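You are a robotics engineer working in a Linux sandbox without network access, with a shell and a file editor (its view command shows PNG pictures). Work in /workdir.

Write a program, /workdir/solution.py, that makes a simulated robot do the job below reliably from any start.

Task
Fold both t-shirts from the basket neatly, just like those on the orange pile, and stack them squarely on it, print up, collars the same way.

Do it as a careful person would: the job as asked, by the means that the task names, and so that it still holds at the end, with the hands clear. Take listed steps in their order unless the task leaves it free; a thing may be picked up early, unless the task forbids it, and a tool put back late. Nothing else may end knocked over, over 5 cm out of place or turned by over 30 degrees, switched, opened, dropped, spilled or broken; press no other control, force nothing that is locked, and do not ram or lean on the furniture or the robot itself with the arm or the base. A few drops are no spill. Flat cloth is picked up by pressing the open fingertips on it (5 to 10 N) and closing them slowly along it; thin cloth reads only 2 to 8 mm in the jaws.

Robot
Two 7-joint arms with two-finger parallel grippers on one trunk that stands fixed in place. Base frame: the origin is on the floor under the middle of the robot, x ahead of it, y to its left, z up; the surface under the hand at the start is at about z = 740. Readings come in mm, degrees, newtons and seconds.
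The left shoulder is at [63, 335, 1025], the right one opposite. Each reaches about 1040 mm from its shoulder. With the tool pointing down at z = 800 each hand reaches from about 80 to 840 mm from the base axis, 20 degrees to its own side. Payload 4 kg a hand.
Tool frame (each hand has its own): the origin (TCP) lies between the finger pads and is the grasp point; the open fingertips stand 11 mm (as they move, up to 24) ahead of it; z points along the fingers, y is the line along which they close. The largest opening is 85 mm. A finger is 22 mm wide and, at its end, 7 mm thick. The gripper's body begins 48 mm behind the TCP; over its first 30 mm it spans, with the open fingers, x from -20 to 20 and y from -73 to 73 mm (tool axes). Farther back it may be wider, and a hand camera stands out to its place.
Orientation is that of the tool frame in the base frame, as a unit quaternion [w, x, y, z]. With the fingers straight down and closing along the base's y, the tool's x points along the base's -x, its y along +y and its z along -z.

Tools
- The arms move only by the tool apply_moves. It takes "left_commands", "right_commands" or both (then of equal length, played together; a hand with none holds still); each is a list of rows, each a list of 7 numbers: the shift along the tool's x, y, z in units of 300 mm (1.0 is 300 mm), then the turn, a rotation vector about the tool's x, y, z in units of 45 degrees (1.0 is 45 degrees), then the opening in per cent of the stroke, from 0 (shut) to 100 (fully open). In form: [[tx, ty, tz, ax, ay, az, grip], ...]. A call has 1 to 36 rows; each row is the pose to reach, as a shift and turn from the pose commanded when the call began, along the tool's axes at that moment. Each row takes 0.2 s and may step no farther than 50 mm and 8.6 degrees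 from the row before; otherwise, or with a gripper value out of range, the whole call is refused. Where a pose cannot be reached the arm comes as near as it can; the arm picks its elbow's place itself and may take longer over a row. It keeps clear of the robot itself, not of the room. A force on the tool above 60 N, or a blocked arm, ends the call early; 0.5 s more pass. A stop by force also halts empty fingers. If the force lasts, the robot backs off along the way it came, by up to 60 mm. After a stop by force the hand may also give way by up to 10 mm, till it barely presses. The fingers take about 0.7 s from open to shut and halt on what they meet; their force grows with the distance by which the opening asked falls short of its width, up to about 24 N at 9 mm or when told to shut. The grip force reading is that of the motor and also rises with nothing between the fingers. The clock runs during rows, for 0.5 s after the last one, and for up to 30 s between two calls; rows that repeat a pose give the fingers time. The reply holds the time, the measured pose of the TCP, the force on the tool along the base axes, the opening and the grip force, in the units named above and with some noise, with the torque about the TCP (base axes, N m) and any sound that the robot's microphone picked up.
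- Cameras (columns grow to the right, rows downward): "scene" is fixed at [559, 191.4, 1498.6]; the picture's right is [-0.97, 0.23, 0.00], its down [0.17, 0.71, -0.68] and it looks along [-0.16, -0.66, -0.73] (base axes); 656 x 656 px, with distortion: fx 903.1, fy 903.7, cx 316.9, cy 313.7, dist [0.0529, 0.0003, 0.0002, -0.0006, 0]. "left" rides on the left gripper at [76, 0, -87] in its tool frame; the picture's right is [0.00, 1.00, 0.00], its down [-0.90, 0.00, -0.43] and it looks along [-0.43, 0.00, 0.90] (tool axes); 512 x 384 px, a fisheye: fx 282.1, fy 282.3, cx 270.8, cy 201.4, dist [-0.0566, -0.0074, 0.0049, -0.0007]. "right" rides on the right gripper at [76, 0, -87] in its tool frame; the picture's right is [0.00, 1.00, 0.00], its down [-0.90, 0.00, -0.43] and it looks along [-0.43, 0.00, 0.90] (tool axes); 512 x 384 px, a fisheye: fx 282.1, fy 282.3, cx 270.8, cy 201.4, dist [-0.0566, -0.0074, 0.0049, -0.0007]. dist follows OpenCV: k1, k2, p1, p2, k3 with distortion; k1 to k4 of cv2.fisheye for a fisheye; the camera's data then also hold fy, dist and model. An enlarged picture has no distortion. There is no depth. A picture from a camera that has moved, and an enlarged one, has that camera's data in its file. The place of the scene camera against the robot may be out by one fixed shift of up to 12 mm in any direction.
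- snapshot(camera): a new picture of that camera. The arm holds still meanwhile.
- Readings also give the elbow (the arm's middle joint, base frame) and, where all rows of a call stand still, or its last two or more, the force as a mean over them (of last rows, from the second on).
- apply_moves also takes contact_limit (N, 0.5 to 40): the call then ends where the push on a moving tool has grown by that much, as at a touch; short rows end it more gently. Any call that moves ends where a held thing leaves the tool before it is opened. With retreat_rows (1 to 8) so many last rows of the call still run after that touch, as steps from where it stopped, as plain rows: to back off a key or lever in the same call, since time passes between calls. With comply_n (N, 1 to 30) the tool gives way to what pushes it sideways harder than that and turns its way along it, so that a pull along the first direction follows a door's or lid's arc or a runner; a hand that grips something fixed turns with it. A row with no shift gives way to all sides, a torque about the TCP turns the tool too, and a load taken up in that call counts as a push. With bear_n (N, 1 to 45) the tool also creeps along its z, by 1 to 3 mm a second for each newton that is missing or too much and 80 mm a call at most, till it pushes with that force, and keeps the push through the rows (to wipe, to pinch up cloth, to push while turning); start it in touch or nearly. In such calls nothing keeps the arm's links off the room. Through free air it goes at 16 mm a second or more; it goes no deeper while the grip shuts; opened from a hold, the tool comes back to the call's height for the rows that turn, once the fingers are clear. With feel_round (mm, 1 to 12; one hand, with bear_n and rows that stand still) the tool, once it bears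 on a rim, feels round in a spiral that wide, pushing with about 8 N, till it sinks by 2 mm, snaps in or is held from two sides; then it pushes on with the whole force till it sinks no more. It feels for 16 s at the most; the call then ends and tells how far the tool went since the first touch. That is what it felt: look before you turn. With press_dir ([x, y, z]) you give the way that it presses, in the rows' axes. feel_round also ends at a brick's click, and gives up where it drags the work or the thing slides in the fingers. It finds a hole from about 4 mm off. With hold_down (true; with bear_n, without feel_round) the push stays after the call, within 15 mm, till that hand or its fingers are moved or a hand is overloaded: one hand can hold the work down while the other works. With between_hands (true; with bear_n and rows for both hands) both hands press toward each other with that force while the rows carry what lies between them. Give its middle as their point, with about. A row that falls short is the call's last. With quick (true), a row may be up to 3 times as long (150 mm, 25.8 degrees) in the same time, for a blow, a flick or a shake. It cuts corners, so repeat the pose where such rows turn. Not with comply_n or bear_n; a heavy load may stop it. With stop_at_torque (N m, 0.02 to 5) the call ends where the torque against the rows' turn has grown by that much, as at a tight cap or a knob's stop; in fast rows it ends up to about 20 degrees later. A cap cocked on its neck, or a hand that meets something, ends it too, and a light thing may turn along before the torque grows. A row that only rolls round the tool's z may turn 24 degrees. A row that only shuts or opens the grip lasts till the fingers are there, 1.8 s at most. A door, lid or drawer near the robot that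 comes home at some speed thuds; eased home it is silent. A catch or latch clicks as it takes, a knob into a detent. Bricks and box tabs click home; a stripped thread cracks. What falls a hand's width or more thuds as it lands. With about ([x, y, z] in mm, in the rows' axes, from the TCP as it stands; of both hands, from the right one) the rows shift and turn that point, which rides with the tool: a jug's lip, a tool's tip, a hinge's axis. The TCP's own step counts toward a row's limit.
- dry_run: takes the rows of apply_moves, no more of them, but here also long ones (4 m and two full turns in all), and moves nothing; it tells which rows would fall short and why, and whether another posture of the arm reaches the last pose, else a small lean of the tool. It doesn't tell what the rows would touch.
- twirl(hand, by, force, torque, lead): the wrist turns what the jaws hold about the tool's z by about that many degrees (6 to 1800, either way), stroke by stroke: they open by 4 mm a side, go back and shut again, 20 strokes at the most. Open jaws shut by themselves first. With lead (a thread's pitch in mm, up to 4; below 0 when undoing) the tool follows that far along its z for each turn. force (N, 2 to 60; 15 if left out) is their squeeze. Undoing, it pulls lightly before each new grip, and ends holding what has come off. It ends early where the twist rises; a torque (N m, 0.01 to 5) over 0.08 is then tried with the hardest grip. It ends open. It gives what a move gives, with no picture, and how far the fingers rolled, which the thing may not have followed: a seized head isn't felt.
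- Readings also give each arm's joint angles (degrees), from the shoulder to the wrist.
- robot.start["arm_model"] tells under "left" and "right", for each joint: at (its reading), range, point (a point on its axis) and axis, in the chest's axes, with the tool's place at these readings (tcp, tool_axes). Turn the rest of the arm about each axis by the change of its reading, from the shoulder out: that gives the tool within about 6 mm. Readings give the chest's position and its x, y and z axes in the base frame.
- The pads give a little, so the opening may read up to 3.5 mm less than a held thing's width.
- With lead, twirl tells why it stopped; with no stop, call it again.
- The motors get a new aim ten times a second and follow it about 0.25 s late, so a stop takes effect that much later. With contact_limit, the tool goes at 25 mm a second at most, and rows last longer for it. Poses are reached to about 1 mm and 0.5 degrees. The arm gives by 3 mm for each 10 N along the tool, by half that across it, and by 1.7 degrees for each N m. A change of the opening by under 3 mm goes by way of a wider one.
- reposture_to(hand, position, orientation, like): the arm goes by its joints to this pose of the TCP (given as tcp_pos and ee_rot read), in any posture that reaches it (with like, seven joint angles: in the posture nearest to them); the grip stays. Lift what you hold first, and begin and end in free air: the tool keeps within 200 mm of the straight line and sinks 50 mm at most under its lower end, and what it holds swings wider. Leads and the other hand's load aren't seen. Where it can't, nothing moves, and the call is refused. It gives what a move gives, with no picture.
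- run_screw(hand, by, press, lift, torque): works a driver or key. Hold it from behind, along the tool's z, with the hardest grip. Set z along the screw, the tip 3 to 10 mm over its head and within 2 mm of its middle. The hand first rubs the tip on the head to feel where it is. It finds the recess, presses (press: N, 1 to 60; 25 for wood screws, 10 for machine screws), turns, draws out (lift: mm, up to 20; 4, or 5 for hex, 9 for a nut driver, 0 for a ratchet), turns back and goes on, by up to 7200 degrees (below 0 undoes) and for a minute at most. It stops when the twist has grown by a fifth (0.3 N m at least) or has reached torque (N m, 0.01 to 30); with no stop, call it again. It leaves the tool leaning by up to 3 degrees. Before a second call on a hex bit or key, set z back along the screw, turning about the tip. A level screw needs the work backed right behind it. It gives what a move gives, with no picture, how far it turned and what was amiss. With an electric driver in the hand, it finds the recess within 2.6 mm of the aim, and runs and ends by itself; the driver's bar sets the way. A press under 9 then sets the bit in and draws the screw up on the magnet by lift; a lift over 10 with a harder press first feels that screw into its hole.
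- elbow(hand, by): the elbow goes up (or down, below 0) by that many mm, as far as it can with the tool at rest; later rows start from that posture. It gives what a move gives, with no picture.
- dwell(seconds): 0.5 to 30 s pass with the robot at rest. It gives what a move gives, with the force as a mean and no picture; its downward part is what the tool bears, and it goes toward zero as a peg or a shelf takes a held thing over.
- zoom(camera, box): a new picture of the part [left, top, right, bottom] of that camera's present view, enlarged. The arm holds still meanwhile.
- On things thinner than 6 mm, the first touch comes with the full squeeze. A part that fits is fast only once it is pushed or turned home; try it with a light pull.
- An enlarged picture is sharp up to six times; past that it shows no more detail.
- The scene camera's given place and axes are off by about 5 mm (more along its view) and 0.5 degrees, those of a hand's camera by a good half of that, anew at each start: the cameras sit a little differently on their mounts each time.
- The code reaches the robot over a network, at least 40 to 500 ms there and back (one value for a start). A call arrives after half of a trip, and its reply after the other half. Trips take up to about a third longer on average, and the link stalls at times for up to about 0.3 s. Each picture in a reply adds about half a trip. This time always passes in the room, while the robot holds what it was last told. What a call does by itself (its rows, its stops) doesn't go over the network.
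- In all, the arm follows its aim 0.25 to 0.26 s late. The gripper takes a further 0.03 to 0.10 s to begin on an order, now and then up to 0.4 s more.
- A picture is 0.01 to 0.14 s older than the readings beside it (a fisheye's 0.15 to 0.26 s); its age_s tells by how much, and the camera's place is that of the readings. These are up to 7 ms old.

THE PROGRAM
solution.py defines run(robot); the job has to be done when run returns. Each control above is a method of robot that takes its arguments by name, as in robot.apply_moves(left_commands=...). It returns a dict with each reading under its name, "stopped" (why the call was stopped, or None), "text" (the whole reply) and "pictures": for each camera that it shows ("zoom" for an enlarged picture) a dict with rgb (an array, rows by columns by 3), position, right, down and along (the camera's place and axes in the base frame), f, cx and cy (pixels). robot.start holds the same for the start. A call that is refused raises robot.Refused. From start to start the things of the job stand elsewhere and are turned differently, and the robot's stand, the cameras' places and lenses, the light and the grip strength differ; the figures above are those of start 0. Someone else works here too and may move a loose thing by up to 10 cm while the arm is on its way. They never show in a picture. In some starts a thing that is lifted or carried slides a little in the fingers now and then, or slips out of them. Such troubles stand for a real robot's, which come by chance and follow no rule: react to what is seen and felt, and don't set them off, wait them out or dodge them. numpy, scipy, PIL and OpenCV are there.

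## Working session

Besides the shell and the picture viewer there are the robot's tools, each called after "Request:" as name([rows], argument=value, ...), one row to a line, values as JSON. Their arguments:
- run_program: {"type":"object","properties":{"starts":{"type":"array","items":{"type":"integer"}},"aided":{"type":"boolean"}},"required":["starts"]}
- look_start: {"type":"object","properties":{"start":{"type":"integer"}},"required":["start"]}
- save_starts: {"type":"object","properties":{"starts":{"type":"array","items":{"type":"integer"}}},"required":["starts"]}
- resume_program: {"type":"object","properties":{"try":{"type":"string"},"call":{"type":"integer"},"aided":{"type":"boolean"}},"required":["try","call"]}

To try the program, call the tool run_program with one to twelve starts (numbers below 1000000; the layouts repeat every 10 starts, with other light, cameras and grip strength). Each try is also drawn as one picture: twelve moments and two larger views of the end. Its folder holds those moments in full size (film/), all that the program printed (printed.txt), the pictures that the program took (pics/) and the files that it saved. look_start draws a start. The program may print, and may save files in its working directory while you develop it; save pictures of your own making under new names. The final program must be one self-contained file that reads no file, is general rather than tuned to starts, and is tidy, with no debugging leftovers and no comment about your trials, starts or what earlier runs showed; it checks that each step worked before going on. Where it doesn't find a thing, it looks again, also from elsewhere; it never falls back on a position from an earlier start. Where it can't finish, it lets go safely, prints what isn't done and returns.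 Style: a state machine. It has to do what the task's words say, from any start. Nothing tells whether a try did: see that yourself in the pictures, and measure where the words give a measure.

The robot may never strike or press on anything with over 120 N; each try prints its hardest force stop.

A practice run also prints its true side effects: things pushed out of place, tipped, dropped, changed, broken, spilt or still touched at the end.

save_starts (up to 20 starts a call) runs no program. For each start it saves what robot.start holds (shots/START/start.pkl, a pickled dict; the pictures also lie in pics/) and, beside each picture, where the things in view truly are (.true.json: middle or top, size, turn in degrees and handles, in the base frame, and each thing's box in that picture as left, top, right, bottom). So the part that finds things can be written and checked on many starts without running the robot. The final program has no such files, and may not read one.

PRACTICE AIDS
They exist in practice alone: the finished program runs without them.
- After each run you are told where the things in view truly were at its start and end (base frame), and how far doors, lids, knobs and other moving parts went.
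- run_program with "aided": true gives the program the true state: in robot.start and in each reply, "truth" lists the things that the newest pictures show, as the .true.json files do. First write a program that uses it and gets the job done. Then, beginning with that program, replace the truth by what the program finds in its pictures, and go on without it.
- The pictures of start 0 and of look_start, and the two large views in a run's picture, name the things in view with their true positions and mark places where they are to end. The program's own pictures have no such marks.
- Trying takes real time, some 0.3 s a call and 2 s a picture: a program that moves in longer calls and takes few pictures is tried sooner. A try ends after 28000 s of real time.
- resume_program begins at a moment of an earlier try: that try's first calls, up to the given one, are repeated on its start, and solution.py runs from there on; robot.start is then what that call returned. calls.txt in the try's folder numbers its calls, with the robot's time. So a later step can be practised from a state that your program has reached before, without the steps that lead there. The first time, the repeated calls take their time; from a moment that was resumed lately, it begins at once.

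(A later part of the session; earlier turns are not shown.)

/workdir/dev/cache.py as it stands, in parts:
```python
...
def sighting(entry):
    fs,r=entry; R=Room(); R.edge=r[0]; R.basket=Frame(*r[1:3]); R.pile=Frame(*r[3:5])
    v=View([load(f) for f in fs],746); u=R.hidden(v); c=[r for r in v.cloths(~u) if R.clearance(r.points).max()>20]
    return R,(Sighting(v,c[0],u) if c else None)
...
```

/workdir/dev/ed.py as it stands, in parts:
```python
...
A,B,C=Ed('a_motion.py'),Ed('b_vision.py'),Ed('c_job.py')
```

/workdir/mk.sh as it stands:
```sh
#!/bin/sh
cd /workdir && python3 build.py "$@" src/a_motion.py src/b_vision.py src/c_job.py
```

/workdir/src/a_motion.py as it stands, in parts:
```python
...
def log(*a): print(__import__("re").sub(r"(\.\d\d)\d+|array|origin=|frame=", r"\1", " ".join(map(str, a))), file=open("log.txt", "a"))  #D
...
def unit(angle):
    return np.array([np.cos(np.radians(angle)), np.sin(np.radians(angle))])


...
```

```bash
cd /workdir && cat src/b_vision.py
```

```text
# ---------------------------------------------------------------- seeing

CELL = 2.0                      # side of a cell of the maps of the table
MAP_CORNER = np.array([100.0, -700.0])
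MAP = MAP_CORNER + CELL * np.indices((560, 700)).transpose(1, 2, 0)


def disc(radius):
    size = 2 * round(radius / CELL) + 1
    return cv2.getStructuringElement(cv2.MORPH_ELLIPSE, (size, size))


def box_distance(points, size):
    """Signed distance from a rectangle about the origin."""
    over = np.abs(points) - np.asarray(size) / 2
    return length(np.maximum(over, 0)) + np.minimum(over.max(-1), 0)


def project(picture, points):
    """Pixels of points in a hand camera's picture, and which of them it shows past the fingers."""
    rays = np.asarray(points, float) - picture["position"]
    depth = np.maximum(rays @ picture["along"], 1e-3)
    x, y = rays @ picture["right"] / depth, rays @ picture["down"] / depth
    radius = np.hypot(x, y) + 1e-9
    scale = 1.0
    if picture.get("model") == "fisheye":
        angle = np.arctan(radius)
        scale = angle * np.polyval([*picture["dist"][::-1], 1], angle**2) / radius
    pixels = np.stack([picture["cx"] + picture["f"] * x * scale,
                       picture["cy"] + picture.get("fy", picture["f"]) * y * scale], -1)
    fingers = (y > 0.58) | (y > 0.11) & (np.abs(x) > 0.25) & (np.abs(x) < 0.25 + 2.2 * y)
    inside = ((pixels > 1) & (pixels < np.array(picture["rgb"].shape[1::-1]) - 2)).all(-1)
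    return pixels, inside & ~fingers & (radius < 1.7)


class Region:
    """A patch of a map. Calling it gives the signed distance of points from its outline."""

    def __init__(self, mask):
        self.mask = mask.astype(bool)
        inside = cv2.distanceTransform(self.mask.astype(np.uint8), cv2.DIST_L2, cv2.DIST_MASK_PRECISE)
        outside = cv2.distanceTransform((~self.mask).astype(np.uint8), cv2.DIST_L2, cv2.DIST_MASK_PRECISE)
        self.field = CELL * np.where(self.mask, 0.5 - inside, outside - 0.5)
        self.points = MAP_CORNER + CELL * np.argwhere(self.mask)
        self.area, self.centre = len(self.points) * CELL**2, self.points.mean(0)
        contours = cv2.findContours(self.mask.astype(np.uint8), cv2.RETR_EXTERNAL, cv2.CHAIN_APPROX_NONE)[0]
        self.outline = MAP_CORNER + CELL * max(contours, key=len)[:, 0, ::-1]

    def __call__(self, points):
        cells = (np.asarray(points, float) - MAP_CORNER) / CELL
        return ndimage.map_coordinates(self.field, cells.reshape(-1, 2).T, order=1, mode="nearest").reshape(cells.shape[:-1])

    def edge_near(self, point, way, limit=20.0):
        """Where the outline crosses the line through the point, if that is within the limit."""
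        steps = np.arange(-limit, limit + 1)
        outside = self(point + steps[:, None] * way) > 0
        return point + steps[outside.argmax()] * way if outside.any() else point

    def pointing(self, tip):
        """The heading in which the patch sticks out at a point of its outline."""
        return heading(tip - self.points[length(self.points - tip) < 55].mean(0))

    def tips(self, extra_cost):
        """Points of the outline, well apart from each other, the most pointed first."""
        points, found = self.outline[::2], []
        cover = np.array([np.sum(length(self.points[::3] - point) < 50) for point in points]) * 3 * CELL**2 / (np.pi * 50**2)
        for point in points[np.argsort(cover + extra_cost(points))]:
            if all(length(point - other) > 50 for other in found):
                found.append(point)
        return found


class View:
    """Pictures as one map of the level z, with their cloth told from the rest by colour."""

    def __init__(self, pictures, z):
        points = np.dstack([MAP, np.full(MAP.shape[:2], z)])
        colour, self.camera = np.ones(points.shape), np.full(points.shape, 1e5)
        for picture in pictures:
            pixels, seen = project(picture, points)
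            smooth = cv2.GaussianBlur(np.asarray(picture["rgb"], np.float32), (0, 0), 0.6) + 1
            rgb = cv2.remap(smooth, pixels.astype(np.float32), None, cv2.INTER_LINEAR, borderMode=cv2.BORDER_REPLICATE)
            plain = seen & (rgb[..., 0] < 1.2 * rgb[..., 1]) & (rgb.min(-1) > 40)
            nearer = seen & (length(points - picture["position"]) < length(points - self.camera))
            if plain.any():
                colour[nearer], self.camera[nearer] = rgb[nearer] / np.median(rgb[plain], axis=0), picture["position"]
        self.rgb = colour * 140  #D
        self.seen = self.camera[..., 2] < 1e5
        red, green, blue = np.moveaxis(colour, -1, 0)
        self.light = (red + green + blue) / 3
        self.warmth = (red - blue) / (red + blue)
        reddish = self.seen & ((red - green) / (red + green) > 0.15) & (self.light > 0.12)
        self.cloth = cv2.morphologyEx(reddish.astype(np.uint8), cv2.MORPH_OPEN, disc(4))
        self.filled = ndimage.binary_fill_holes(cv2.morphologyEx(self.cloth, cv2.MORPH_CLOSE, disc(6)))
        self.logo = cv2.morphologyEx((self.filled & (self.cloth == 0)).astype(np.uint8), cv2.MORPH_OPEN, disc(8))

    def cloths(self, allowed=True):
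        """The patches of orange cloth, largest first."""
        return [region for region in patches(self.filled & allowed, 6000) if np.median(self.warmth[region.mask]) > 0.3]

    def logos(self):
        """The middles of the whole logos in view."""
        return [region.centre for region in patches(self.logo, 3500) if region.area < 11000]


def patches(mask, least_area):
    _, labels, stats, _ = cv2.connectedComponentsWithStats(mask.astype(np.uint8))
    areas = stats[:, cv2.CC_STAT_AREA] * CELL**2
    return [Region(labels == label) for label in np.argsort(-areas) if label and areas[label] > least_area]


def fit_box(outline, near_angle):
    """The frame and size of the rectangle that fits an outline, headed nearest to near_angle."""
    centre, _, angle = cv2.minAreaRect(outline.astype(np.float32))
    first = Frame(np.array(centre), near_angle + wrap(angle - near_angle, 90))
    found = least_squares(lambda v: box_distance(Frame(v[:2], v[2]).local(outline), v[3:]),
                          [*first.origin, first.angle, *np.ptp(first.local(outline), axis=0) - 6], loss="cauchy", f_scale=4).x
    return Frame(found[:2], found[2]), found[3:]


def find_folded(view, region):
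    """Frame, size and logo of a folded shirt that lies print up: the logo is nearer to the fold."""
    for logo in view.logos():
        if region(logo) < 0 and 26000 < region.area < 64000 and length(region.centre - logo) > 12:
            return (*fit_box(region.outline, heading(region.centre - logo)), logo)
    return None


# ---------------------------------------------------------------- the shirt

def edge_of(corners):
    """Points round an anticlockwise polygon, as rows of their place and their outward normal."""
    rows = []
    for first, last in zip(corners, np.roll(corners, -1, axis=0)):
        count = max(1, round(length(last - first) / 8))
        rows += [[*first + (last - first) * (k + 0.5) / count, *unit(heading(last - first) - 90)] for k in range(count)]
    return np.array(rows)


# The flat shirt, across and along from the middle of its hem.
SHIRT_LENGTH, HALF_WIDTH = 430.0, 160.0
CREASE = 84.0                   # from the shirt's middle to each long fold
RIGHT_HALF = np.array([(HALF_WIDTH, 0), (HALF_WIDTH, 254), (197, 244), (240, 324), (140, 384), (55, SHIRT_LENGTH), (25, 420)])
LEFT_HALF = RIGHT_HALF[::-1] * [-1, 1]
SLEEVE_TOP, SLEEVE_NORMAL = np.array([187.0, 357.0]), np.array([0.51, 0.86])
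FLAT = edge_of(np.vstack([RIGHT_HALF, LEFT_HALF]))
ONE_SIDE_FOLDED = edge_of(np.vstack([(CREASE, 0), (CREASE, 414), RIGHT_HALF[-2:], LEFT_HALF]))
HEM, SHOULDERS = FLAT[FLAT[:, 1] < 1], FLAT[FLAT[:, 1] > 345]
BODY = FLAT[np.abs(FLAT[:, 0]) <= HALF_WIDTH]
SLEEVES = [FLAT[side * FLAT[:, 0] > HALF_WIDTH + 12] for side in (1, -1)]
BOTH_SIDES_FOLDED = edge_of(np.vstack([(CREASE, 0), (CREASE, 414), RIGHT_HALF[-2:], LEFT_HALF[:2], (-CREASE, 414), (-CREASE, 0)]))
HEM_END, COLLAR_END = BOTH_SIDES_FOLDED[BOTH_SIDES_FOLDED[:, 1] < 80], BOTH_SIDES_FOLDED[BOTH_SIDES_FOLDED[:, 1] > 370]


@dataclass
class Hold:
    """An edge of the shirt that lies in the open: its two places to pinch, each a point and the way it faces."""
    places: list
    along: float                # from the hem to the pinches
    tail: float                 # from the hem to the edge that then hangs lowest
    print_up: bool


class Sighting:
    """The shirt on the table as one look shows it; `unknown` maps where it cannot be made out."""

    def __init__(self, view, region, unknown):
        self.view, self.region = view, region
        self.unknown = Region(unknown)
        self.outline = region.outline[self.unknown(region.outline) > 5]

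    def share(self, frame, edge, tolerance=8):
        """How much of an edge, laid out in the frame, runs along the outline. What is hidden counts in part."""
        points, within = frame.world(edge[:, :2]), frame.world(edge[:, :2] - 15 * edge[:, 2:])
        found = (np.abs(self.region(points)) < tolerance) & (self.region(within) < 0)
        return np.where(self.unknown(points) < 4, 0.5, found).mean(-1)

    def refine(self, frame, edge):
        def misfit(values):
            points = Frame(values[:2], values[2]).world(edge[:, :2])
            return np.where(self.unknown(frame.world(edge[:, :2])) < 4, 0, self.region(points))

        for scale in (10, 3):
            found = least_squares(misfit, [*frame.origin, frame.angle], loss="cauchy", f_scale=scale, max_nfev=30).x
            frame = Frame(found[:2], found[2])
        return frame

    def match(self, edge):
        """The frame in which an edge runs best along the outline."""
        anchor, spots, rough = edge[np.abs(edge[:, 0]).argmin(), :2], self.outline[::3, None], []
        for angle in range(0, 360, 4):
            origins = spots - Frame(0, angle).way(*anchor)
            shares = self.share(Frame(origins, angle), edge[::2], 11)
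            rough.append((shares.max(), Frame(origins[shares.argmax(), 0], angle)))
        frames = [self.refine(frame, edge) for _, frame in sorted(rough, key=lambda entry: -entry[0])[:8]]
        return max(frames, key=lambda frame: self.share(frame, edge, 6))

    def shows_print(self, point, radius):
        """Whether ink shows near a point: pale within the outline, or blue or white at its rim."""
        view, region = self.view, self.region
        pale = (region.field < -8) & (view.warmth < 0.7 * np.median(view.warmth[region.mask]))
        blue = (region.field < 45) & (view.warmth < -0.2)
        white = (region.field < 25) & (view.light > 1.5 * np.median(view.light[region.mask]))
        return ((pale | blue | white) & ~self.unknown.mask & (length(MAP - point) < radius)).sum() * CELL**2 > 200

    def hem(self):
        """The frame of a straight edge as long as the hem, with no cloth beyond its ends, if there is one."""
        frames = []
        for angle in range(0, 360, 2):
            across, along = Frame(0, angle).local(self.region.outline).T
            rim, deeper = along < along.min() + 25, along < along.min() + 70
            if abs(np.ptp(across[rim]) - 315) < 22 and np.ptp(across[deeper]) < np.ptp(across[rim]) + 19:
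                frames.append(Frame(Frame(0, angle).way(across[rim].min() + np.ptp(across[rim]) / 2, np.median(along[rim])), angle))
        return max((frame for frame in frames if self.share(frame, HEM) > 0.88), key=lambda frame: self.share(frame, HEM, 4), default=None)

    def hold_by_hem(self, frame):
        outline = self.region.outline
        corners = [outline[length(frame.local(outline) - [side * (HALF_WIDTH + 40), -40]).argmin()] for side in (1, -1)]
        return Hold([(corner, self.region.pointing(corner)) for corner in corners], 20, SHIRT_LENGTH,
                    self.shows_print(frame.world([0, 190]), 65))

    def hold_by_shoulders(self, frame):
        ways = {side: frame.way(*SLEEVE_NORMAL * [side, 1]) for side in (1, -1)}
        return Hold([(self.region.edge_near(frame.world([side * 172, 365]), way, 30), heading(way)) for side, way in ways.items()],
                    346, 0, self.shows_print(frame.world([0, 320]), 55))

    def ends(self):
        """The two points of the outline that are farthest apart, rather on the far left and near right."""
        hull = cv2.convexHull(self.outline.astype(np.float32))[:, 0].astype(float)
        gaps = length(hull[:, None] - hull) + 0.08 * (hull[:, None] - hull) @ unit(45)
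        return hull[list(np.unravel_index(gaps.argmax(), gaps.shape))]


# ---------------------------------------------------------------- the room

BASKET_SIZE, RIM = np.array([280.0, 500.0]), TABLE + 50
FOLDED_SIZE, FOLDED_HEIGHT = np.array([180.0, 212.0]), 21.0
LOGO_PLACE = np.array([0.0, -33.0])     # from the middle of a folded shirt


class Room:
    """Where the table's near edge, the basket and the pile were last seen."""

    def __init__(self):
        self.edge = self.basket = self.pile = self.logo = None
        self.pile_top = TABLE + 2 * FOLDED_HEIGHT

    def see_basket(self, pictures):
        """Finds the rim as a rectangle of thin bright lines: round the cloth, or near its last place."""
        view = View(pictures, RIM)
        bare = cv2.erode((view.seen & ~view.filled).astype(np.uint8), disc(8))
        width, long = np.round((BASKET_SIZE - 6) / CELL / 2).astype(int)
        if self.basket is None:
            cover = ndimage.uniform_filter(view.filled.astype(float), (2 * long, 2 * width))
            likely = cover > 0.7 * cover.max()
        else:
            likely = length(MAP - self.basket.origin) < 130
        layers, found = np.dstack([np.log(view.light), bare, likely]).astype(np.float32), []
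        for angle in range(-16, 17, 2):
            turn = cv2.getRotationMatrix2D((150, 220), -angle, 1)
            light, usable, allowed = cv2.split(cv2.warpAffine(layers, turn, bare.shape[::-1]))
            score = 0
            for axis, half, run in ((1, width, long), (0, long, width)):
                ridge = -ndimage.gaussian_filter(light, 1.6, order=(2 - 2 * axis, 2 * axis), truncate=6)
                lines = ndimage.uniform_filter1d(usable * np.clip(ridge / 0.012, 0, 1), 2 * run - 16, 1 - axis)
                lines = ndimage.gaussian_filter1d(lines, 1.2, axis)
                score = score + allowed * (np.roll(lines, half, axis) + np.roll(lines, -half, axis))
            row, column = np.unravel_index(score.argmax(), score.shape)
            cell = cv2.invertAffineTransform(turn) @ [column, row, 1]
            found.append((score.max(), Frame(MAP_CORNER + CELL * cell[::-1], angle)))
        score, frame = max(found, key=lambda entry: entry[0])
        log("  basket", round(score, 2), frame)  #D
        if score > 1.1:
            self.basket = frame

    def see_edge(self, pictures):
        """Finds the wooden border before the mat, beside the basket."""
        view = View(pictures, TABLE)
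        strip = np.abs(MAP[0, :, 1] - self.lane()) < 70
        warmth = np.median(np.where(view.seen & ~view.filled, view.warmth, 0)[:, strip], axis=1)
        x = MAP[:, 0, 0]
        nearest = min(self.basket.origin[0] - BASKET_SIZE[1] / 2, self.pile.origin[0] - FOLDED_SIZE[1] / 2)
        border = x[(warmth - np.roll(warmth, -8) > 0.04) & (x < nearest + 60) & (x > nearest - 130)]
        self.edge = border.max() if len(border) else nearest

    def see_pile(self, pictures):
        """Tells whether the pile is in view: where it was, by its logo, or elsewhere, by its outline."""
        view = View(pictures, self.pile_top)
        if self.pile is not None and any(length(logo - self.logo) < 8 for logo in view.logos()):
            return True
        found = [find_folded(view, region) for region in view.cloths(self.from_basket(MAP) > 0)]
        found = [entry for entry in found if entry and np.all(np.abs(entry[1] - FOLDED_SIZE - 10) < 30)]
        if self.pile is not None:
            found = sorted((entry for entry in found if length(entry[0].origin - self.pile.origin) < 160),
                           key=lambda entry: length(entry[0].origin - self.pile.origin))
        log("  pile", found)  #D
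        if found:
            self.pile, _, self.logo = found[0]
        return bool(found)

    def see_pile_grown(self, pictures):
        """Tells whether the shirt last laid on the pile lies square on it, print over print."""
        view = View(pictures, self.pile_top + FOLDED_HEIGHT)
        for region, logo in itertools.product(view.cloths(), view.logos()):
            overhang = box_distance(self.pile.local(region.outline), FOLDED_SIZE).max()
            if region(logo) < 0: log("  top", self.pile.local(logo) - LOGO_PLACE, overhang, self.pile.local(region.outline).min(0), self.pile.local(region.outline).max(0))  #D
            if region(logo) < 0 and length(self.pile.local(logo) - LOGO_PLACE) < 30 and overhang < 32:
                self.logo = logo
                return True
        return False

    def from_basket(self, points):
        return box_distance(self.basket.local(points), BASKET_SIZE)

    def from_pile(self, points):
        return box_distance(self.pile.local(points), FOLDED_SIZE + 12)

    def clearance(self, points):
        """How far points are from the basket, the pile and the ends of the free table."""
        x, y = points[..., 0], points[..., 1]
        return np.minimum.reduce([self.from_basket(points), self.from_pile(points), x - self.edge,
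                                  self.edge + 720 - x, 560 - y, y - self.wall() - 120])

    def gap(self, points):
        """How far points in space are from the basket's sides, the pile and a margin before the wall."""
        xy, z = points[..., :2], points[..., 2]
        gaps = [xy[..., 1] - self.wall() - 20]
        for beside, above in ((np.abs(self.from_basket(xy) + 4) - 4, z - RIM), (self.from_pile(xy), z - self.pile_top)):
            gaps.append(box_distance(np.maximum(np.stack([beside, above], -1) + 500, 0), (1000, 1000)))
        return np.minimum.reduce(gaps)

    def wall(self):
        return self.basket.origin[1] - BASKET_SIZE[0] / 2 - 20

    def lane(self):
        """The y of the middle of the free lane between the basket and the pile."""
        return (self.basket.origin[1] + BASKET_SIZE[0] / 2 + self.pile.origin[1] - FOLDED_SIZE[0] / 2) / 2

    def hidden(self, view):
        """Maps where the shirt on the table cannot be told from the pile or what is in the basket."""
        foot, height = view.camera[..., :2], view.camera[..., 2:]
        result = ~view.seen
        for level, distance, margin in ((TABLE, self.from_pile, 6), (self.pile_top, self.from_pile, 10),
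                                        (TABLE, self.from_basket, -8), (RIM + 30, self.from_basket, -8)):
            result |= distance(foot + (MAP - foot) * (height - level) / (height - TABLE)) < margin
        return result

    def places(self, needs, handles, angles):
        """For each heading the best frame on the free table, with its cost; best first.

        needs: rows of across, along, wanted clearance and the shortfall that is just tolerable.
        handles: the hand and the point for each pinch that is to follow.
        """
        origins = MAP[::5, ::5].reshape(-1, 2)
        origins = origins[self.clearance(origins) > 0]
        needs, found = np.array(needs, float), []
        middle = [*needs[:, :2].mean(0), 0, 10]
        needs = np.vstack([middle + share * (needs - middle) for share in (0.3, 0.65, 1)])
        for angle in angles:
            axes = Frame(0, angle).axes()
            shortfall = np.maximum(needs[:, 2] - self.clearance(origins[:, None] + needs[:, :2] @ axes), 0)
            cost = ((shortfall / needs[:, 3])**2).sum(1)
            for hand, point in handles:
                reach = length(origins + np.array(point) @ axes - SHOULDER[hand][:2])
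                cost += (np.maximum(reach - 700, 0) / 145)**6 + (np.maximum(340 - reach, 0) / 25)**2 + reach / 2000
            found.append((cost.min(), Frame(origins[cost.argmin()], angle)))
        return sorted(found, key=lambda entry: entry[0])

def sketch(name, si, lie=None, marks=(), text=""):  #D
    im = (si.view.rgb * np.where(si.unknown.mask, .5, 1)[..., None])[..., ::-1].clip(0, 255).astype("u1").copy()  #D
    px = lambda p: tuple(int(round(v)) for v in ((np.asarray(p) - MAP_CORNER) / CELL)[::-1])  #D
    for p in ([] if lie is None else lie.world(FLAT[:, :2])): cv2.circle(im, px(p), 0, (0, 255, 0), -1)  #D
    for p in marks: cv2.circle(im, px(p), 3, (0, 0, 255), 1)  #D
    im = im[30:460, 70:640].copy(); cv2.putText(im, text, (4, 424), 0, .5, (0, 255, 255))  #D
    if name: cv2.imwrite(name, im)  #D
    return im  #D
```

```bash
cd /workdir && cat src/a_motion.py
```

```text
"""Folds the t-shirts from the basket and stacks them on the pile.

Lengths are in mm and angles in degrees, in the base frame. A hand's pose is the row
[x, y, z, yaw, lean_x, lean_y, opening]: the place of the shut fingertips, the heading of
the camera's side of the hand, and the way in which the fingers tilt from straight down.
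"""
import itertools
import time  #D
from dataclasses import dataclass

import cv2
import numpy as np
from scipy import ndimage
from scipy.optimize import least_squares
from scipy.spatial.transform import Rotation

T0 = time.time()  #D
np.set_printoptions(precision=1, suppress=True, linewidth=200, legacy="1.25")  #D
def log(*a): print(__import__("re").sub(r"(\.\d\d)\d+|array|origin=|frame=", r"\1", " ".join(map(str, a))), file=open("log.txt", "a"))  #D
HANDS = ("left", "right")
SIDE = {"left": 1, "right": -1}
OTHER = {"left": "right", "right": "left"}
SHOULDER = {hand: np.array([60.0, 330.0 * SIDE[hand], 1025.0]) for hand in HANDS}
UPPER_ARM, FOREARM, HAND_LENGTH = 421.0, 314.4, 333.5
TIP = 24.0                      # from the TCP to the shut fingertips
OPEN = 85.0
TABLE = 740.0
HOVER = TABLE + 135             # above all that lies on the table
ELBOW_ROOM = 105.0              # from the middle of an elbow to the wall
UP = np.array([0.0, 0.0, 1.0])

# Balls that cover a shut hand: their places in the tool's axes, from the fingertips, and radii.
HAND_BALLS = np.array([[0, 1, -12, 12], [0, -1, -12, 12], [0, 13, -58, 20], [0, -13, -58, 20],
                       [0, 0, -100, 42], [0, 0, -150, 46], [0, 0, -210, 46], [0, 0, -270, 46],
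                       [0, 0, -333, 52], [76, 0, -111, 34], [-48, 0, -165, 34]], float)
LINK_STEPS = np.linspace(0, 1, 6)[:-1]
ELBOW_BALL = len(HAND_BALLS) + len(LINK_STEPS)
BALL_RADII = np.r_[HAND_BALLS[:, 3], np.full(2 * len(LINK_STEPS), 50.0)]


class OutOfReach(Exception):
    """The arms cannot do a step as the shirt lies; nothing has moved."""


class Setback(Exception):
    """A step did not work; the job lets go, looks again and goes on from what it sees."""


# ---------------------------------------------------------------- geometry

def unit(angle):
    return np.array([np.cos(np.radians(angle)), np.sin(np.radians(angle))])


def heading(vector):
    return float(np.degrees(np.arctan2(vector[1], vector[0])))


def wrap(angle, period=360.0):
    return (angle + period / 2) % period - period / 2


def length(vectors):
    return np.linalg.norm(vectors, axis=-1)


def pose(xy, z, yaw, lean=(0, 0), opening=0):
    return np.array([xy[0], xy[1], z, yaw, lean[0], lean[1], opening], float)


def arc(first, last, height, count=6):
    """Poses on a half ellipse from one pose to another, as a flap's edge goes round its fold."""
    turn = np.linspace(0, np.pi, count + 1)[1:, None]
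    path = first + (last - first) * turn / np.pi
    path[:, :2] = first[:2] + (last[:2] - first[:2]) * (1 - np.cos(turn)) / 2
    path[:, 2] += height * np.sin(turn[:, 0])
    return list(path)


@dataclass
class Frame:
    """A place on the table. Its coordinates run across (to the right) and along its heading."""
    origin: np.ndarray
    angle: float

    def axes(self):
        return np.array([unit(self.angle - 90), unit(self.angle)])

    def world(self, points):
        return self.origin + np.asarray(points, float) @ self.axes()

    def local(self, points):
        return (np.asarray(points, float) - self.origin) @ self.axes().T

    def way(self, across, along):
        return np.array([across, along], float) @ self.axes()


# ---------------------------------------------------------------- arm model

def tool_axes(poses):
    poses = np.atleast_2d(poses)
    zero = np.zeros(len(poses))
    lean = Rotation.from_rotvec(np.c_[poses[:, 5], -poses[:, 4], zero], degrees=True)
    yaw = Rotation.from_rotvec(np.c_[zero, zero, poses[:, 3]], degrees=True)
    return (lean * yaw).as_matrix() * [1, -1, -1]


def arm_shape(hand, poses):
    """Ball centres, shoulder-to-wrist distance and joint angles, with the elbow on top."""
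    poses = np.atleast_2d(poses)
    axes, shoulder = tool_axes(poses), SHOULDER[hand]
    wrist = poses[:, :3] - HAND_LENGTH * axes[:, :, 2]
    reach = length(wrist - shoulder)
    out = (wrist - shoulder) / reach[:, None]
    level = np.cross(UP, out)
    level /= length(level)[:, None]
    along = np.minimum((reach**2 + UPPER_ARM**2 - FOREARM**2) / (2 * reach), UPPER_ARM)
    upper = along[:, None] * out + np.sqrt(UPPER_ARM**2 - along**2)[:, None] * np.cross(out, level)
    fore = wrist - shoulder - upper
    opened = HAND_BALLS[:, :3] + np.sign(HAND_BALLS[:, :3]) * [0, 0.5, 0] * poses[:, 6, None, None]
    balls = np.concatenate([
        poses[:, None, :3] + opened @ axes.transpose(0, 2, 1),
        shoulder + LINK_STEPS[:, None] * upper[:, None],
        shoulder + upper[:, None] + LINK_STEPS[:, None] * fore[:, None]], axis=1)

    ahead = np.cross(level, UP)
    fore /= length(fore)[:, None]
    seen = np.stack([np.cross(level, fore), level, fore], axis=1) @ (axes * [-1, -1, 1])
    sign = np.where(seen[:, 0, 2] < 0, -1, 1)
    lift = np.arctan2((upper * ahead).sum(1), upper[:, 2])
    bend = np.arctan2((fore * ahead).sum(1), fore[:, 2]) % (2 * np.pi) - lift
    joints = np.degrees(np.c_[
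        -SIDE[hand] * np.arctan2(out[:, 1], out[:, 0]), lift, 0 * lift, bend,
        SIDE[hand] * np.arctan2(sign * seen[:, 1, 2], sign * seen[:, 0, 2]),
        sign * np.arccos(np.clip(seen[:, 2, 2], -1, 1)),
        SIDE[hand] * np.arctan2(sign * seen[:, 2, 1], -sign * seen[:, 2, 0])])
    return balls, reach, joints


def strain(paths, room):
    """By how much each pose of the paths comes too near a limit, the room or the other arm."""
    excess, shapes = [], []
    for hand, path in paths.items():
        balls, reach, joints = arm_shape(hand, path)
        shapes.append(balls)
        excess += [(reach - 700) / 2, (295 - reach) / 2, np.abs(joints[:, 5]) - 106,
                   (10 - (room.gap(balls) - BALL_RADII).min(1)) / 4,
                   (TABLE + 15 - (balls[:, 4:, 2] - BALL_RADII[4:]).min(1)) / 4]
    if len(shapes) == 2:
        gaps = length(shapes[0][:, :, None] - shapes[1][:, None]) - BALL_RADII - BALL_RADII[:, None]
        excess.append((60 - gaps.min((1, 2))) / 5)
    return np.maximum(excess, 0).ravel()


def ease(paths, room, first="free"):
    """Leans the hands as little as the arms need. Gives the paths and a cost.

    The first pose may be "free", "fixed", or "level": with the fingertips flat on the table.
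    """
    def leaned(change):
        result = {hand: np.array(path) for hand, path in paths.items()}
        for path, extra in zip(result.values(), change):
            path[:, 4:6] += extra
        return result

    def residuals(flat):
        change = flat.reshape(shape)
        trial = leaned(change)
        tilts = [Frame(0, path[0, 3]).local(path[0, 4:6]) / (3, 12) for path in trial.values() if first == "level"]
        return np.r_[flat / 40, np.diff(change, axis=1).ravel() / 15, np.ravel(tilts),
                     change[:, 0].ravel() * 5 * (first == "fixed"), strain(trial, room)]

    shape = len(paths), max(map(len, paths.values())), 2
    found = least_squares(residuals, np.zeros(np.prod(shape)), x_scale=10, max_nfev=25, ftol=1e-3)
    return leaned(found.x.reshape(shape)), found.cost


def fit_paths(paths, room):
    """Eases paths that begin with a pinch, with the best side for each camera. Gives them and their strain."""
    choices = []
    for flips in itertools.product((0, 180), repeat=len(paths)):
        turned = {hand: np.array(path) + [0, 0, 0, flip, 0, 0, 0] for (hand, path), flip in zip(paths.items(), flips)}
        eased, cost = ease(turned, room, "level")
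        for hand, path in eased.items():
            joints = arm_shape(hand, path)[2]
            roll = np.abs(np.unwrap(wrap(joints[:, 6] + joints[:, 4] * np.cos(np.radians(joints[:, 5]))), period=360)).max()
            cost += roll / 200 + (max(0, roll - 135) / 8)**2
        choices.append((cost, eased))
    best = min(choices, key=lambda choice: choice[0])[1]
    return best, strain(best, room).max()


# ---------------------------------------------------------------- moving

@dataclass
class Grip:
    """Where jaws close on cloth: one finger stays on the spot, the other comes from the heading `out`."""
    spot: np.ndarray
    out: float
    width: float = 38.0
    floor: float = TABLE
    push: float = 8.0
    lean: tuple = (0, 0)

    def shut(self, rise=0.0):
        return pose(self.spot, self.floor + rise, self.out + 90, self.lean)

    def stance(self, shut, opening, z):
        """The pose, turned like `shut`, in which the lowest corner of the open fingers is at z."""
        axes = tool_axes(shut)[0]
        drawn_back = 56.8 - np.sqrt(57**2 - (opening / 2 - 5.1)**2)
        place = np.r_[self.spot + unit(self.out) * opening / 2, z] + drawn_back * axes[:, 2]
        place[2] += abs(axes[2, 1]) * (opening / 2 + 7) + abs(axes[2, 0]) * 9
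        return np.r_[place, shut[3:6], opening]


class Arms:
    """The two arms, with the pose that each was last told to take."""

    def __init__(self, robot, room):
        self.robot, self.room = robot, room
        self.reply = robot.start
        self.aim = {hand: self.measured(hand, 0.0, min(self.opening(hand), OPEN)) for hand in HANDS}

    def opening(self, hand):
        return self.reply[hand + "_opening"]

    def force(self, hand):
        return np.array(self.reply[hand + "_ft_force"], float)

    def holds(self, hand):
        return self.aim[hand][6] == 0 and self.opening(hand) > 0.75

    def measured(self, hand, near_yaw, opening):
        w, x, y, z = self.reply[hand + "_ee_rot"]
        axes = Rotation.from_quat([x, y, z, w]).as_matrix()
        fingers = axes[:, 2]
        lean = unit(heading(fingers)) * np.degrees(np.arctan2(length(fingers[:2]), -fingers[2]))
        yaw = heading(Rotation.from_rotvec([-lean[1], lean[0], 0], degrees=True).apply(axes[:, 0]))
        tip = np.array(self.reply[hand + "_tcp_pos"], float) + TIP * fingers
        return pose(tip, tip[2], near_yaw + wrap(yaw - near_yaw), lean, opening)

    def follow(self, paths, step=40.0, **options):
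        """Moves the hands together through their lists of poses."""
        keys = {hand: np.vstack([self.aim[hand], path]) for hand, path in paths.items()}
        counts = 1
        for key in keys.values():
            key[0, 3] = key[1, 3] + wrap(key[0, 3] - key[1, 3])
            change = np.diff(key, axis=0)
            counts = np.maximum(counts, np.ceil(np.maximum(length(change[:, :3]) / step, length(change[:, 3:6]) / 7)))
        marks = np.r_[0, np.cumsum(counts)]
        times = np.arange(1, marks[-1] + 1)
        rows = {hand: np.array([np.interp(times, marks, column) for column in key.T]).T for hand, key in keys.items()}
        done = 0
        while done < len(times):
            ahead = {hand: row[done:done + 36] for hand, row in rows.items()}
            count = min(self.rows_clear_of_wall(hand, path) for hand, path in ahead.items())
            self.play({hand: path[:count] for hand, path in ahead.items()}, options)
            done = len(times) if self.reply["stopped"] else done + count

    def elbow_track(self, hand, path):
        """Where the elbow goes as the arm follows a path with the least motion of its joints."""
        model, track = self.robot.start["arm_model"][hand], []
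        turns = np.radians(np.subtract(self.reply[hand + "_joint angles"], model["at"]))
        for goal, goal_axes in zip(path, tool_axes(path)):
            for _ in range(2):
                points = np.vstack([model["point"], model["tcp"]]) + self.robot.start["chest position"]
                axes = np.vstack([model["axis"], model["tool_axes"]])
                for joint, angle in enumerate(turns):
                    turn = Rotation.from_rotvec(angle * axes[joint]).as_matrix().T
                    points[joint:], axes[joint:] = points[joint] + (points[joint:] - points[joint]) @ turn, axes[joint:] @ turn
                error = np.r_[goal[:3] - TIP * goal_axes[:, 2] - points[7], Rotation.from_matrix(goal_axes @ axes[7:]).as_rotvec()]
                turns += np.linalg.pinv(np.c_[np.cross(axes[:7], points[7] - points[:7]), axes[:7]].T) @ error
            track.append(points[3])
        return np.array(track)

    def rows_clear_of_wall(self, hand, path):
        """How many rows can be played before the elbow swings out to the wall; raises it if that helps."""
        def first_crowded():
            limit = np.minimum(self.room.wall() + ELBOW_ROOM, arm_shape(hand, path)[0][:, ELBOW_BALL, 1] - 25)
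            return np.r_[self.elbow_track(hand, path)[:, 1] < limit, True].argmax()

        if self.room.basket is None or first_crowded() == len(path):
            return len(path)
        if self.reply[hand + "_elbow"][1] < arm_shape(hand, self.aim[hand])[0][0, ELBOW_BALL, 1] - 40:
            log("  elbow up", hand, self.reply[hand + "_elbow"], first_crowded(), len(path))  #D
            self.reply = self.robot.elbow(hand=hand, by=200)
        return min(len(path), max(2, first_crowded()))

    def play(self, paths, options):
        commands = {}
        for hand, path in paths.items():
            begin, axes = tool_axes(self.aim[hand])[0], tool_axes(path)
            shifts = (path[:, :3] - TIP * axes[:, :, 2] - self.aim[hand][:3] + TIP * begin[:, 2]) @ begin
            turns = Rotation.from_matrix(begin.T @ axes).as_rotvec(degrees=True)
            commands[hand + "_commands"] = np.c_[shifts / 300, turns / 45, np.clip(path[:, 6] / 0.85, 0, 100)].tolist()
        t, t0, elb = time.time(), self.reply["time_s"], {h: self.elbow_track(h, p)[-1] for h, p in paths.items()}  #D
        self.reply = self.robot.apply_moves(**commands, **options)
        cut_short = self.reply["stopped"] or "short by" in self.reply["text"]
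        note = ""  #D
        for hand, path in paths.items():
            goal, force = path[-1], self.force(hand)
            reached = self.measured(hand, goal[3], goal[6])
            note += f" | {hand[0]} {reached[:6]} err {reached[:3] - goal[:3]} o {self.opening(hand)} F {force} E {np.round(self.reply[hand + '_elbow'])} d{self.reply[hand + '_elbow'][1] - elb[hand][1]:.0f}"  #D
            pressing = length(force) > 3
            if pressing:
                fingers = tool_axes(reached)[0, :, 2]
                reached[:3] -= 0.15 * (force + fingers * (force @ fingers))
            last_step = goal - (path[-2] if len(path) > 1 else self.aim[hand])
            settled = length(last_step[:3]) < 15 and length(wrap(last_step[3:6])) < 2 and not pressing
            self.aim[hand] = goal + (1.0 if cut_short else 0.6 * settled) * (reached - goal)
        log(f"  {self.reply['time_s']:.1f}: {len(path)} rows {self.reply['time_s'] - t0:.1f}s/{time.time() - t:.0f}", self.reply["stopped"] or "", note, *[l for l in self.reply["text"].split("\n") if not l.startswith(("left_", "right_", "chest", "time_s")) and "allow a turn" not in l])  #D
        if cut_short and "contact_limit" not in options:
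            if max(length(self.aim[hand][:3] - path[-1, :3]) for hand, path in paths.items()) > 8:
                raise Setback("a move fell short")

    def travel(self, goals):
        """Takes empty hands through free air, each with its elbow on top."""
        for hand in 2 * sorted(goals, key=lambda hand: length(goals[hand][:3] - SHOULDER[hand])):
            goal = goals[hand]
            if length(goal[:3] - self.aim[hand][:3]) + length(wrap(goal[3:6] - self.aim[hand][3:6])) < 4:
                continue
            axes = tool_axes(goal)[0]
            x, y, z, w = Rotation.from_matrix(axes).as_quat().tolist()
            t, t0 = time.time(), self.reply["time_s"]  #D
            try:
                self.reply = self.robot.reposture_to(hand=hand, position=(goal[:3] - TIP * axes[:, 2]).tolist(),
                                                     orientation=[w, x, y, z], like=arm_shape(hand, goal)[2][0].tolist())
            except self.robot.Refused as refusal:  #D
                log("  refused", hand, goal, refusal)  #D
                continue  #D
            except self.robot.Refused:
                continue
            reached = self.measured(hand, goal[3], self.aim[hand][6])
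            log(f"  {self.reply['time_s']:.1f}: travel {self.reply['time_s'] - t0:.1f}s/{time.time() - t:.0f}", hand, goal, arm_shape(hand, goal)[2][0].round(), self.reply[hand + "_joint angles"], self.reply["stopped"] or "")  #D
            self.aim[hand] = reached if self.reply["stopped"] else np.r_[goal[:6], reached[6]]
            if self.reply["stopped"]:
                raise Setback("an arm was stopped on its way")
        refused = {hand: [goal] for hand, goal in goals.items() if length(goal[:3] - self.aim[hand][:3]) > 4}
        if refused:
            self.follow(refused)

    def pinch(self, grips, paths):
        """Presses the open fingertips down, closes them slowly and checks that each has cloth."""
        def stances(share, heights):
            return {hand: [grip.stance(paths[hand][0], part * grip.width, floor[hand] + z) for part, z in zip(share, heights)]
                    for hand, grip in grips.items()}

        floor = {hand: grip.floor for hand, grip in grips.items()}
        self.travel({hand: path[0] for hand, path in stances([1], [HOVER - TABLE]).items()})
        self.follow(stances([1] * 3, [120, 90, 66]))
        above = stances([1], [8])
        self.follow(above, contact_limit=15)
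        if any(self.aim[hand][2] > above[hand][0][2] + 12 for hand in grips):
            raise Setback("something is in the way of the fingers")
        for heights in ([4, 0, 0], [0, 0], [0, 0]):
            self.follow(stances([1] * 3, heights), step=8)
            pushes = {hand: self.force(hand)[2] for hand in grips}
            floor = {hand: floor[hand] + 0.3 * (pushes[hand] - grip.push) for hand, grip in grips.items()}
            if all(pushes[hand] > grip.push - 4 for hand, grip in grips.items()):
                break
        self.follow(stances([*np.linspace(1, 0, 7), 0, 0], [0] * 7 + [3, 10]))
        self.check_hold(grips)

    def check_hold(self, hands):
        if not all(self.holds(hand) for hand in hands):
            raise Setback("a hand has no cloth")

    def release(self, ways, width=50.0):
        """Opens the finger on the side `way` of each hand, so that the pinched cloth falls flat."""
        paths = {}
        for hand, way in ways.items():
            here, axes = self.aim[hand], tool_axes(self.aim[hand])[0]
            aside = axes[:, 1] * np.sign(axes[:2, 1] @ way)
            steps = [(0, 0, 0), (0.2, 0, 0), (0.55, 0, 0), (1, 0, 0), (1, 4, 0), (1, 14, 4), (1, 20, 25), (1, 20, 60), (1, 20, 99)]
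            paths[hand] = [here + np.r_[aside * part * width / 2 - back * axes[:, 2] + rise * UP, 0, 0, 0, part * width]
                           for part, back, rise in steps]
            paths[hand][-1][6] = OPEN
        self.follow({hand: path[1:] for hand, path in ease(paths, self.room, "fixed")[0].items()})
```

```bash
cd /workdir && cat dev/ed.py && PYTHONPATH=dev python3 - <<'E'
from ed import *
C('''        log("  holds", holds)  #D
        for self.hold in holds:
            yield self.spread
        if self.last != self.turn_aside:
            for self.hold in holds:
''','''        holds = [hold for hold in holds if all(sighting.region(spot - 15 * unit(way)) < 0 for spot, way in hold.places)]
        log("  holds", holds)  #D
        for self.hold in holds:
            yield self.spread
        if self.last != self.turn_aside:
            for self.hold in reversed(holds):
''')
C('LIMIT = 2600','LIMIT = 4200')
E
./mk.sh && timeout 500 python3 dev/fake.py 00 2>&1 | tail -5; ls STOP 2>/dev/null; nproc
```

```text
class Ed:
    def __init__(s,p): s.p='/workdir/src/'+p; s.t=open(s.p).read()
    def __call__(s,a,b):
        assert s.t.count(a)==1,(s.t.count(a),a)
        s.t=s.t.replace(a,b); s.save()
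    def span(s,a,b,new):
        assert s.t.count(a)==1,(s.t.count(a),a)
        i=s.t.index(a); j=s.t.index(b,i); s.t=s.t[:i]+new+s.t[j:]; s.save()
    def save(s): open(s.p,'w').write(s.t)
A,B,C=Ed('a_motion.py'),Ed('b_vision.py'),Ed('c_job.py')
00 survey fetch spreadH^ first second in_half stack check_pile finish t=260 real=25
2
```

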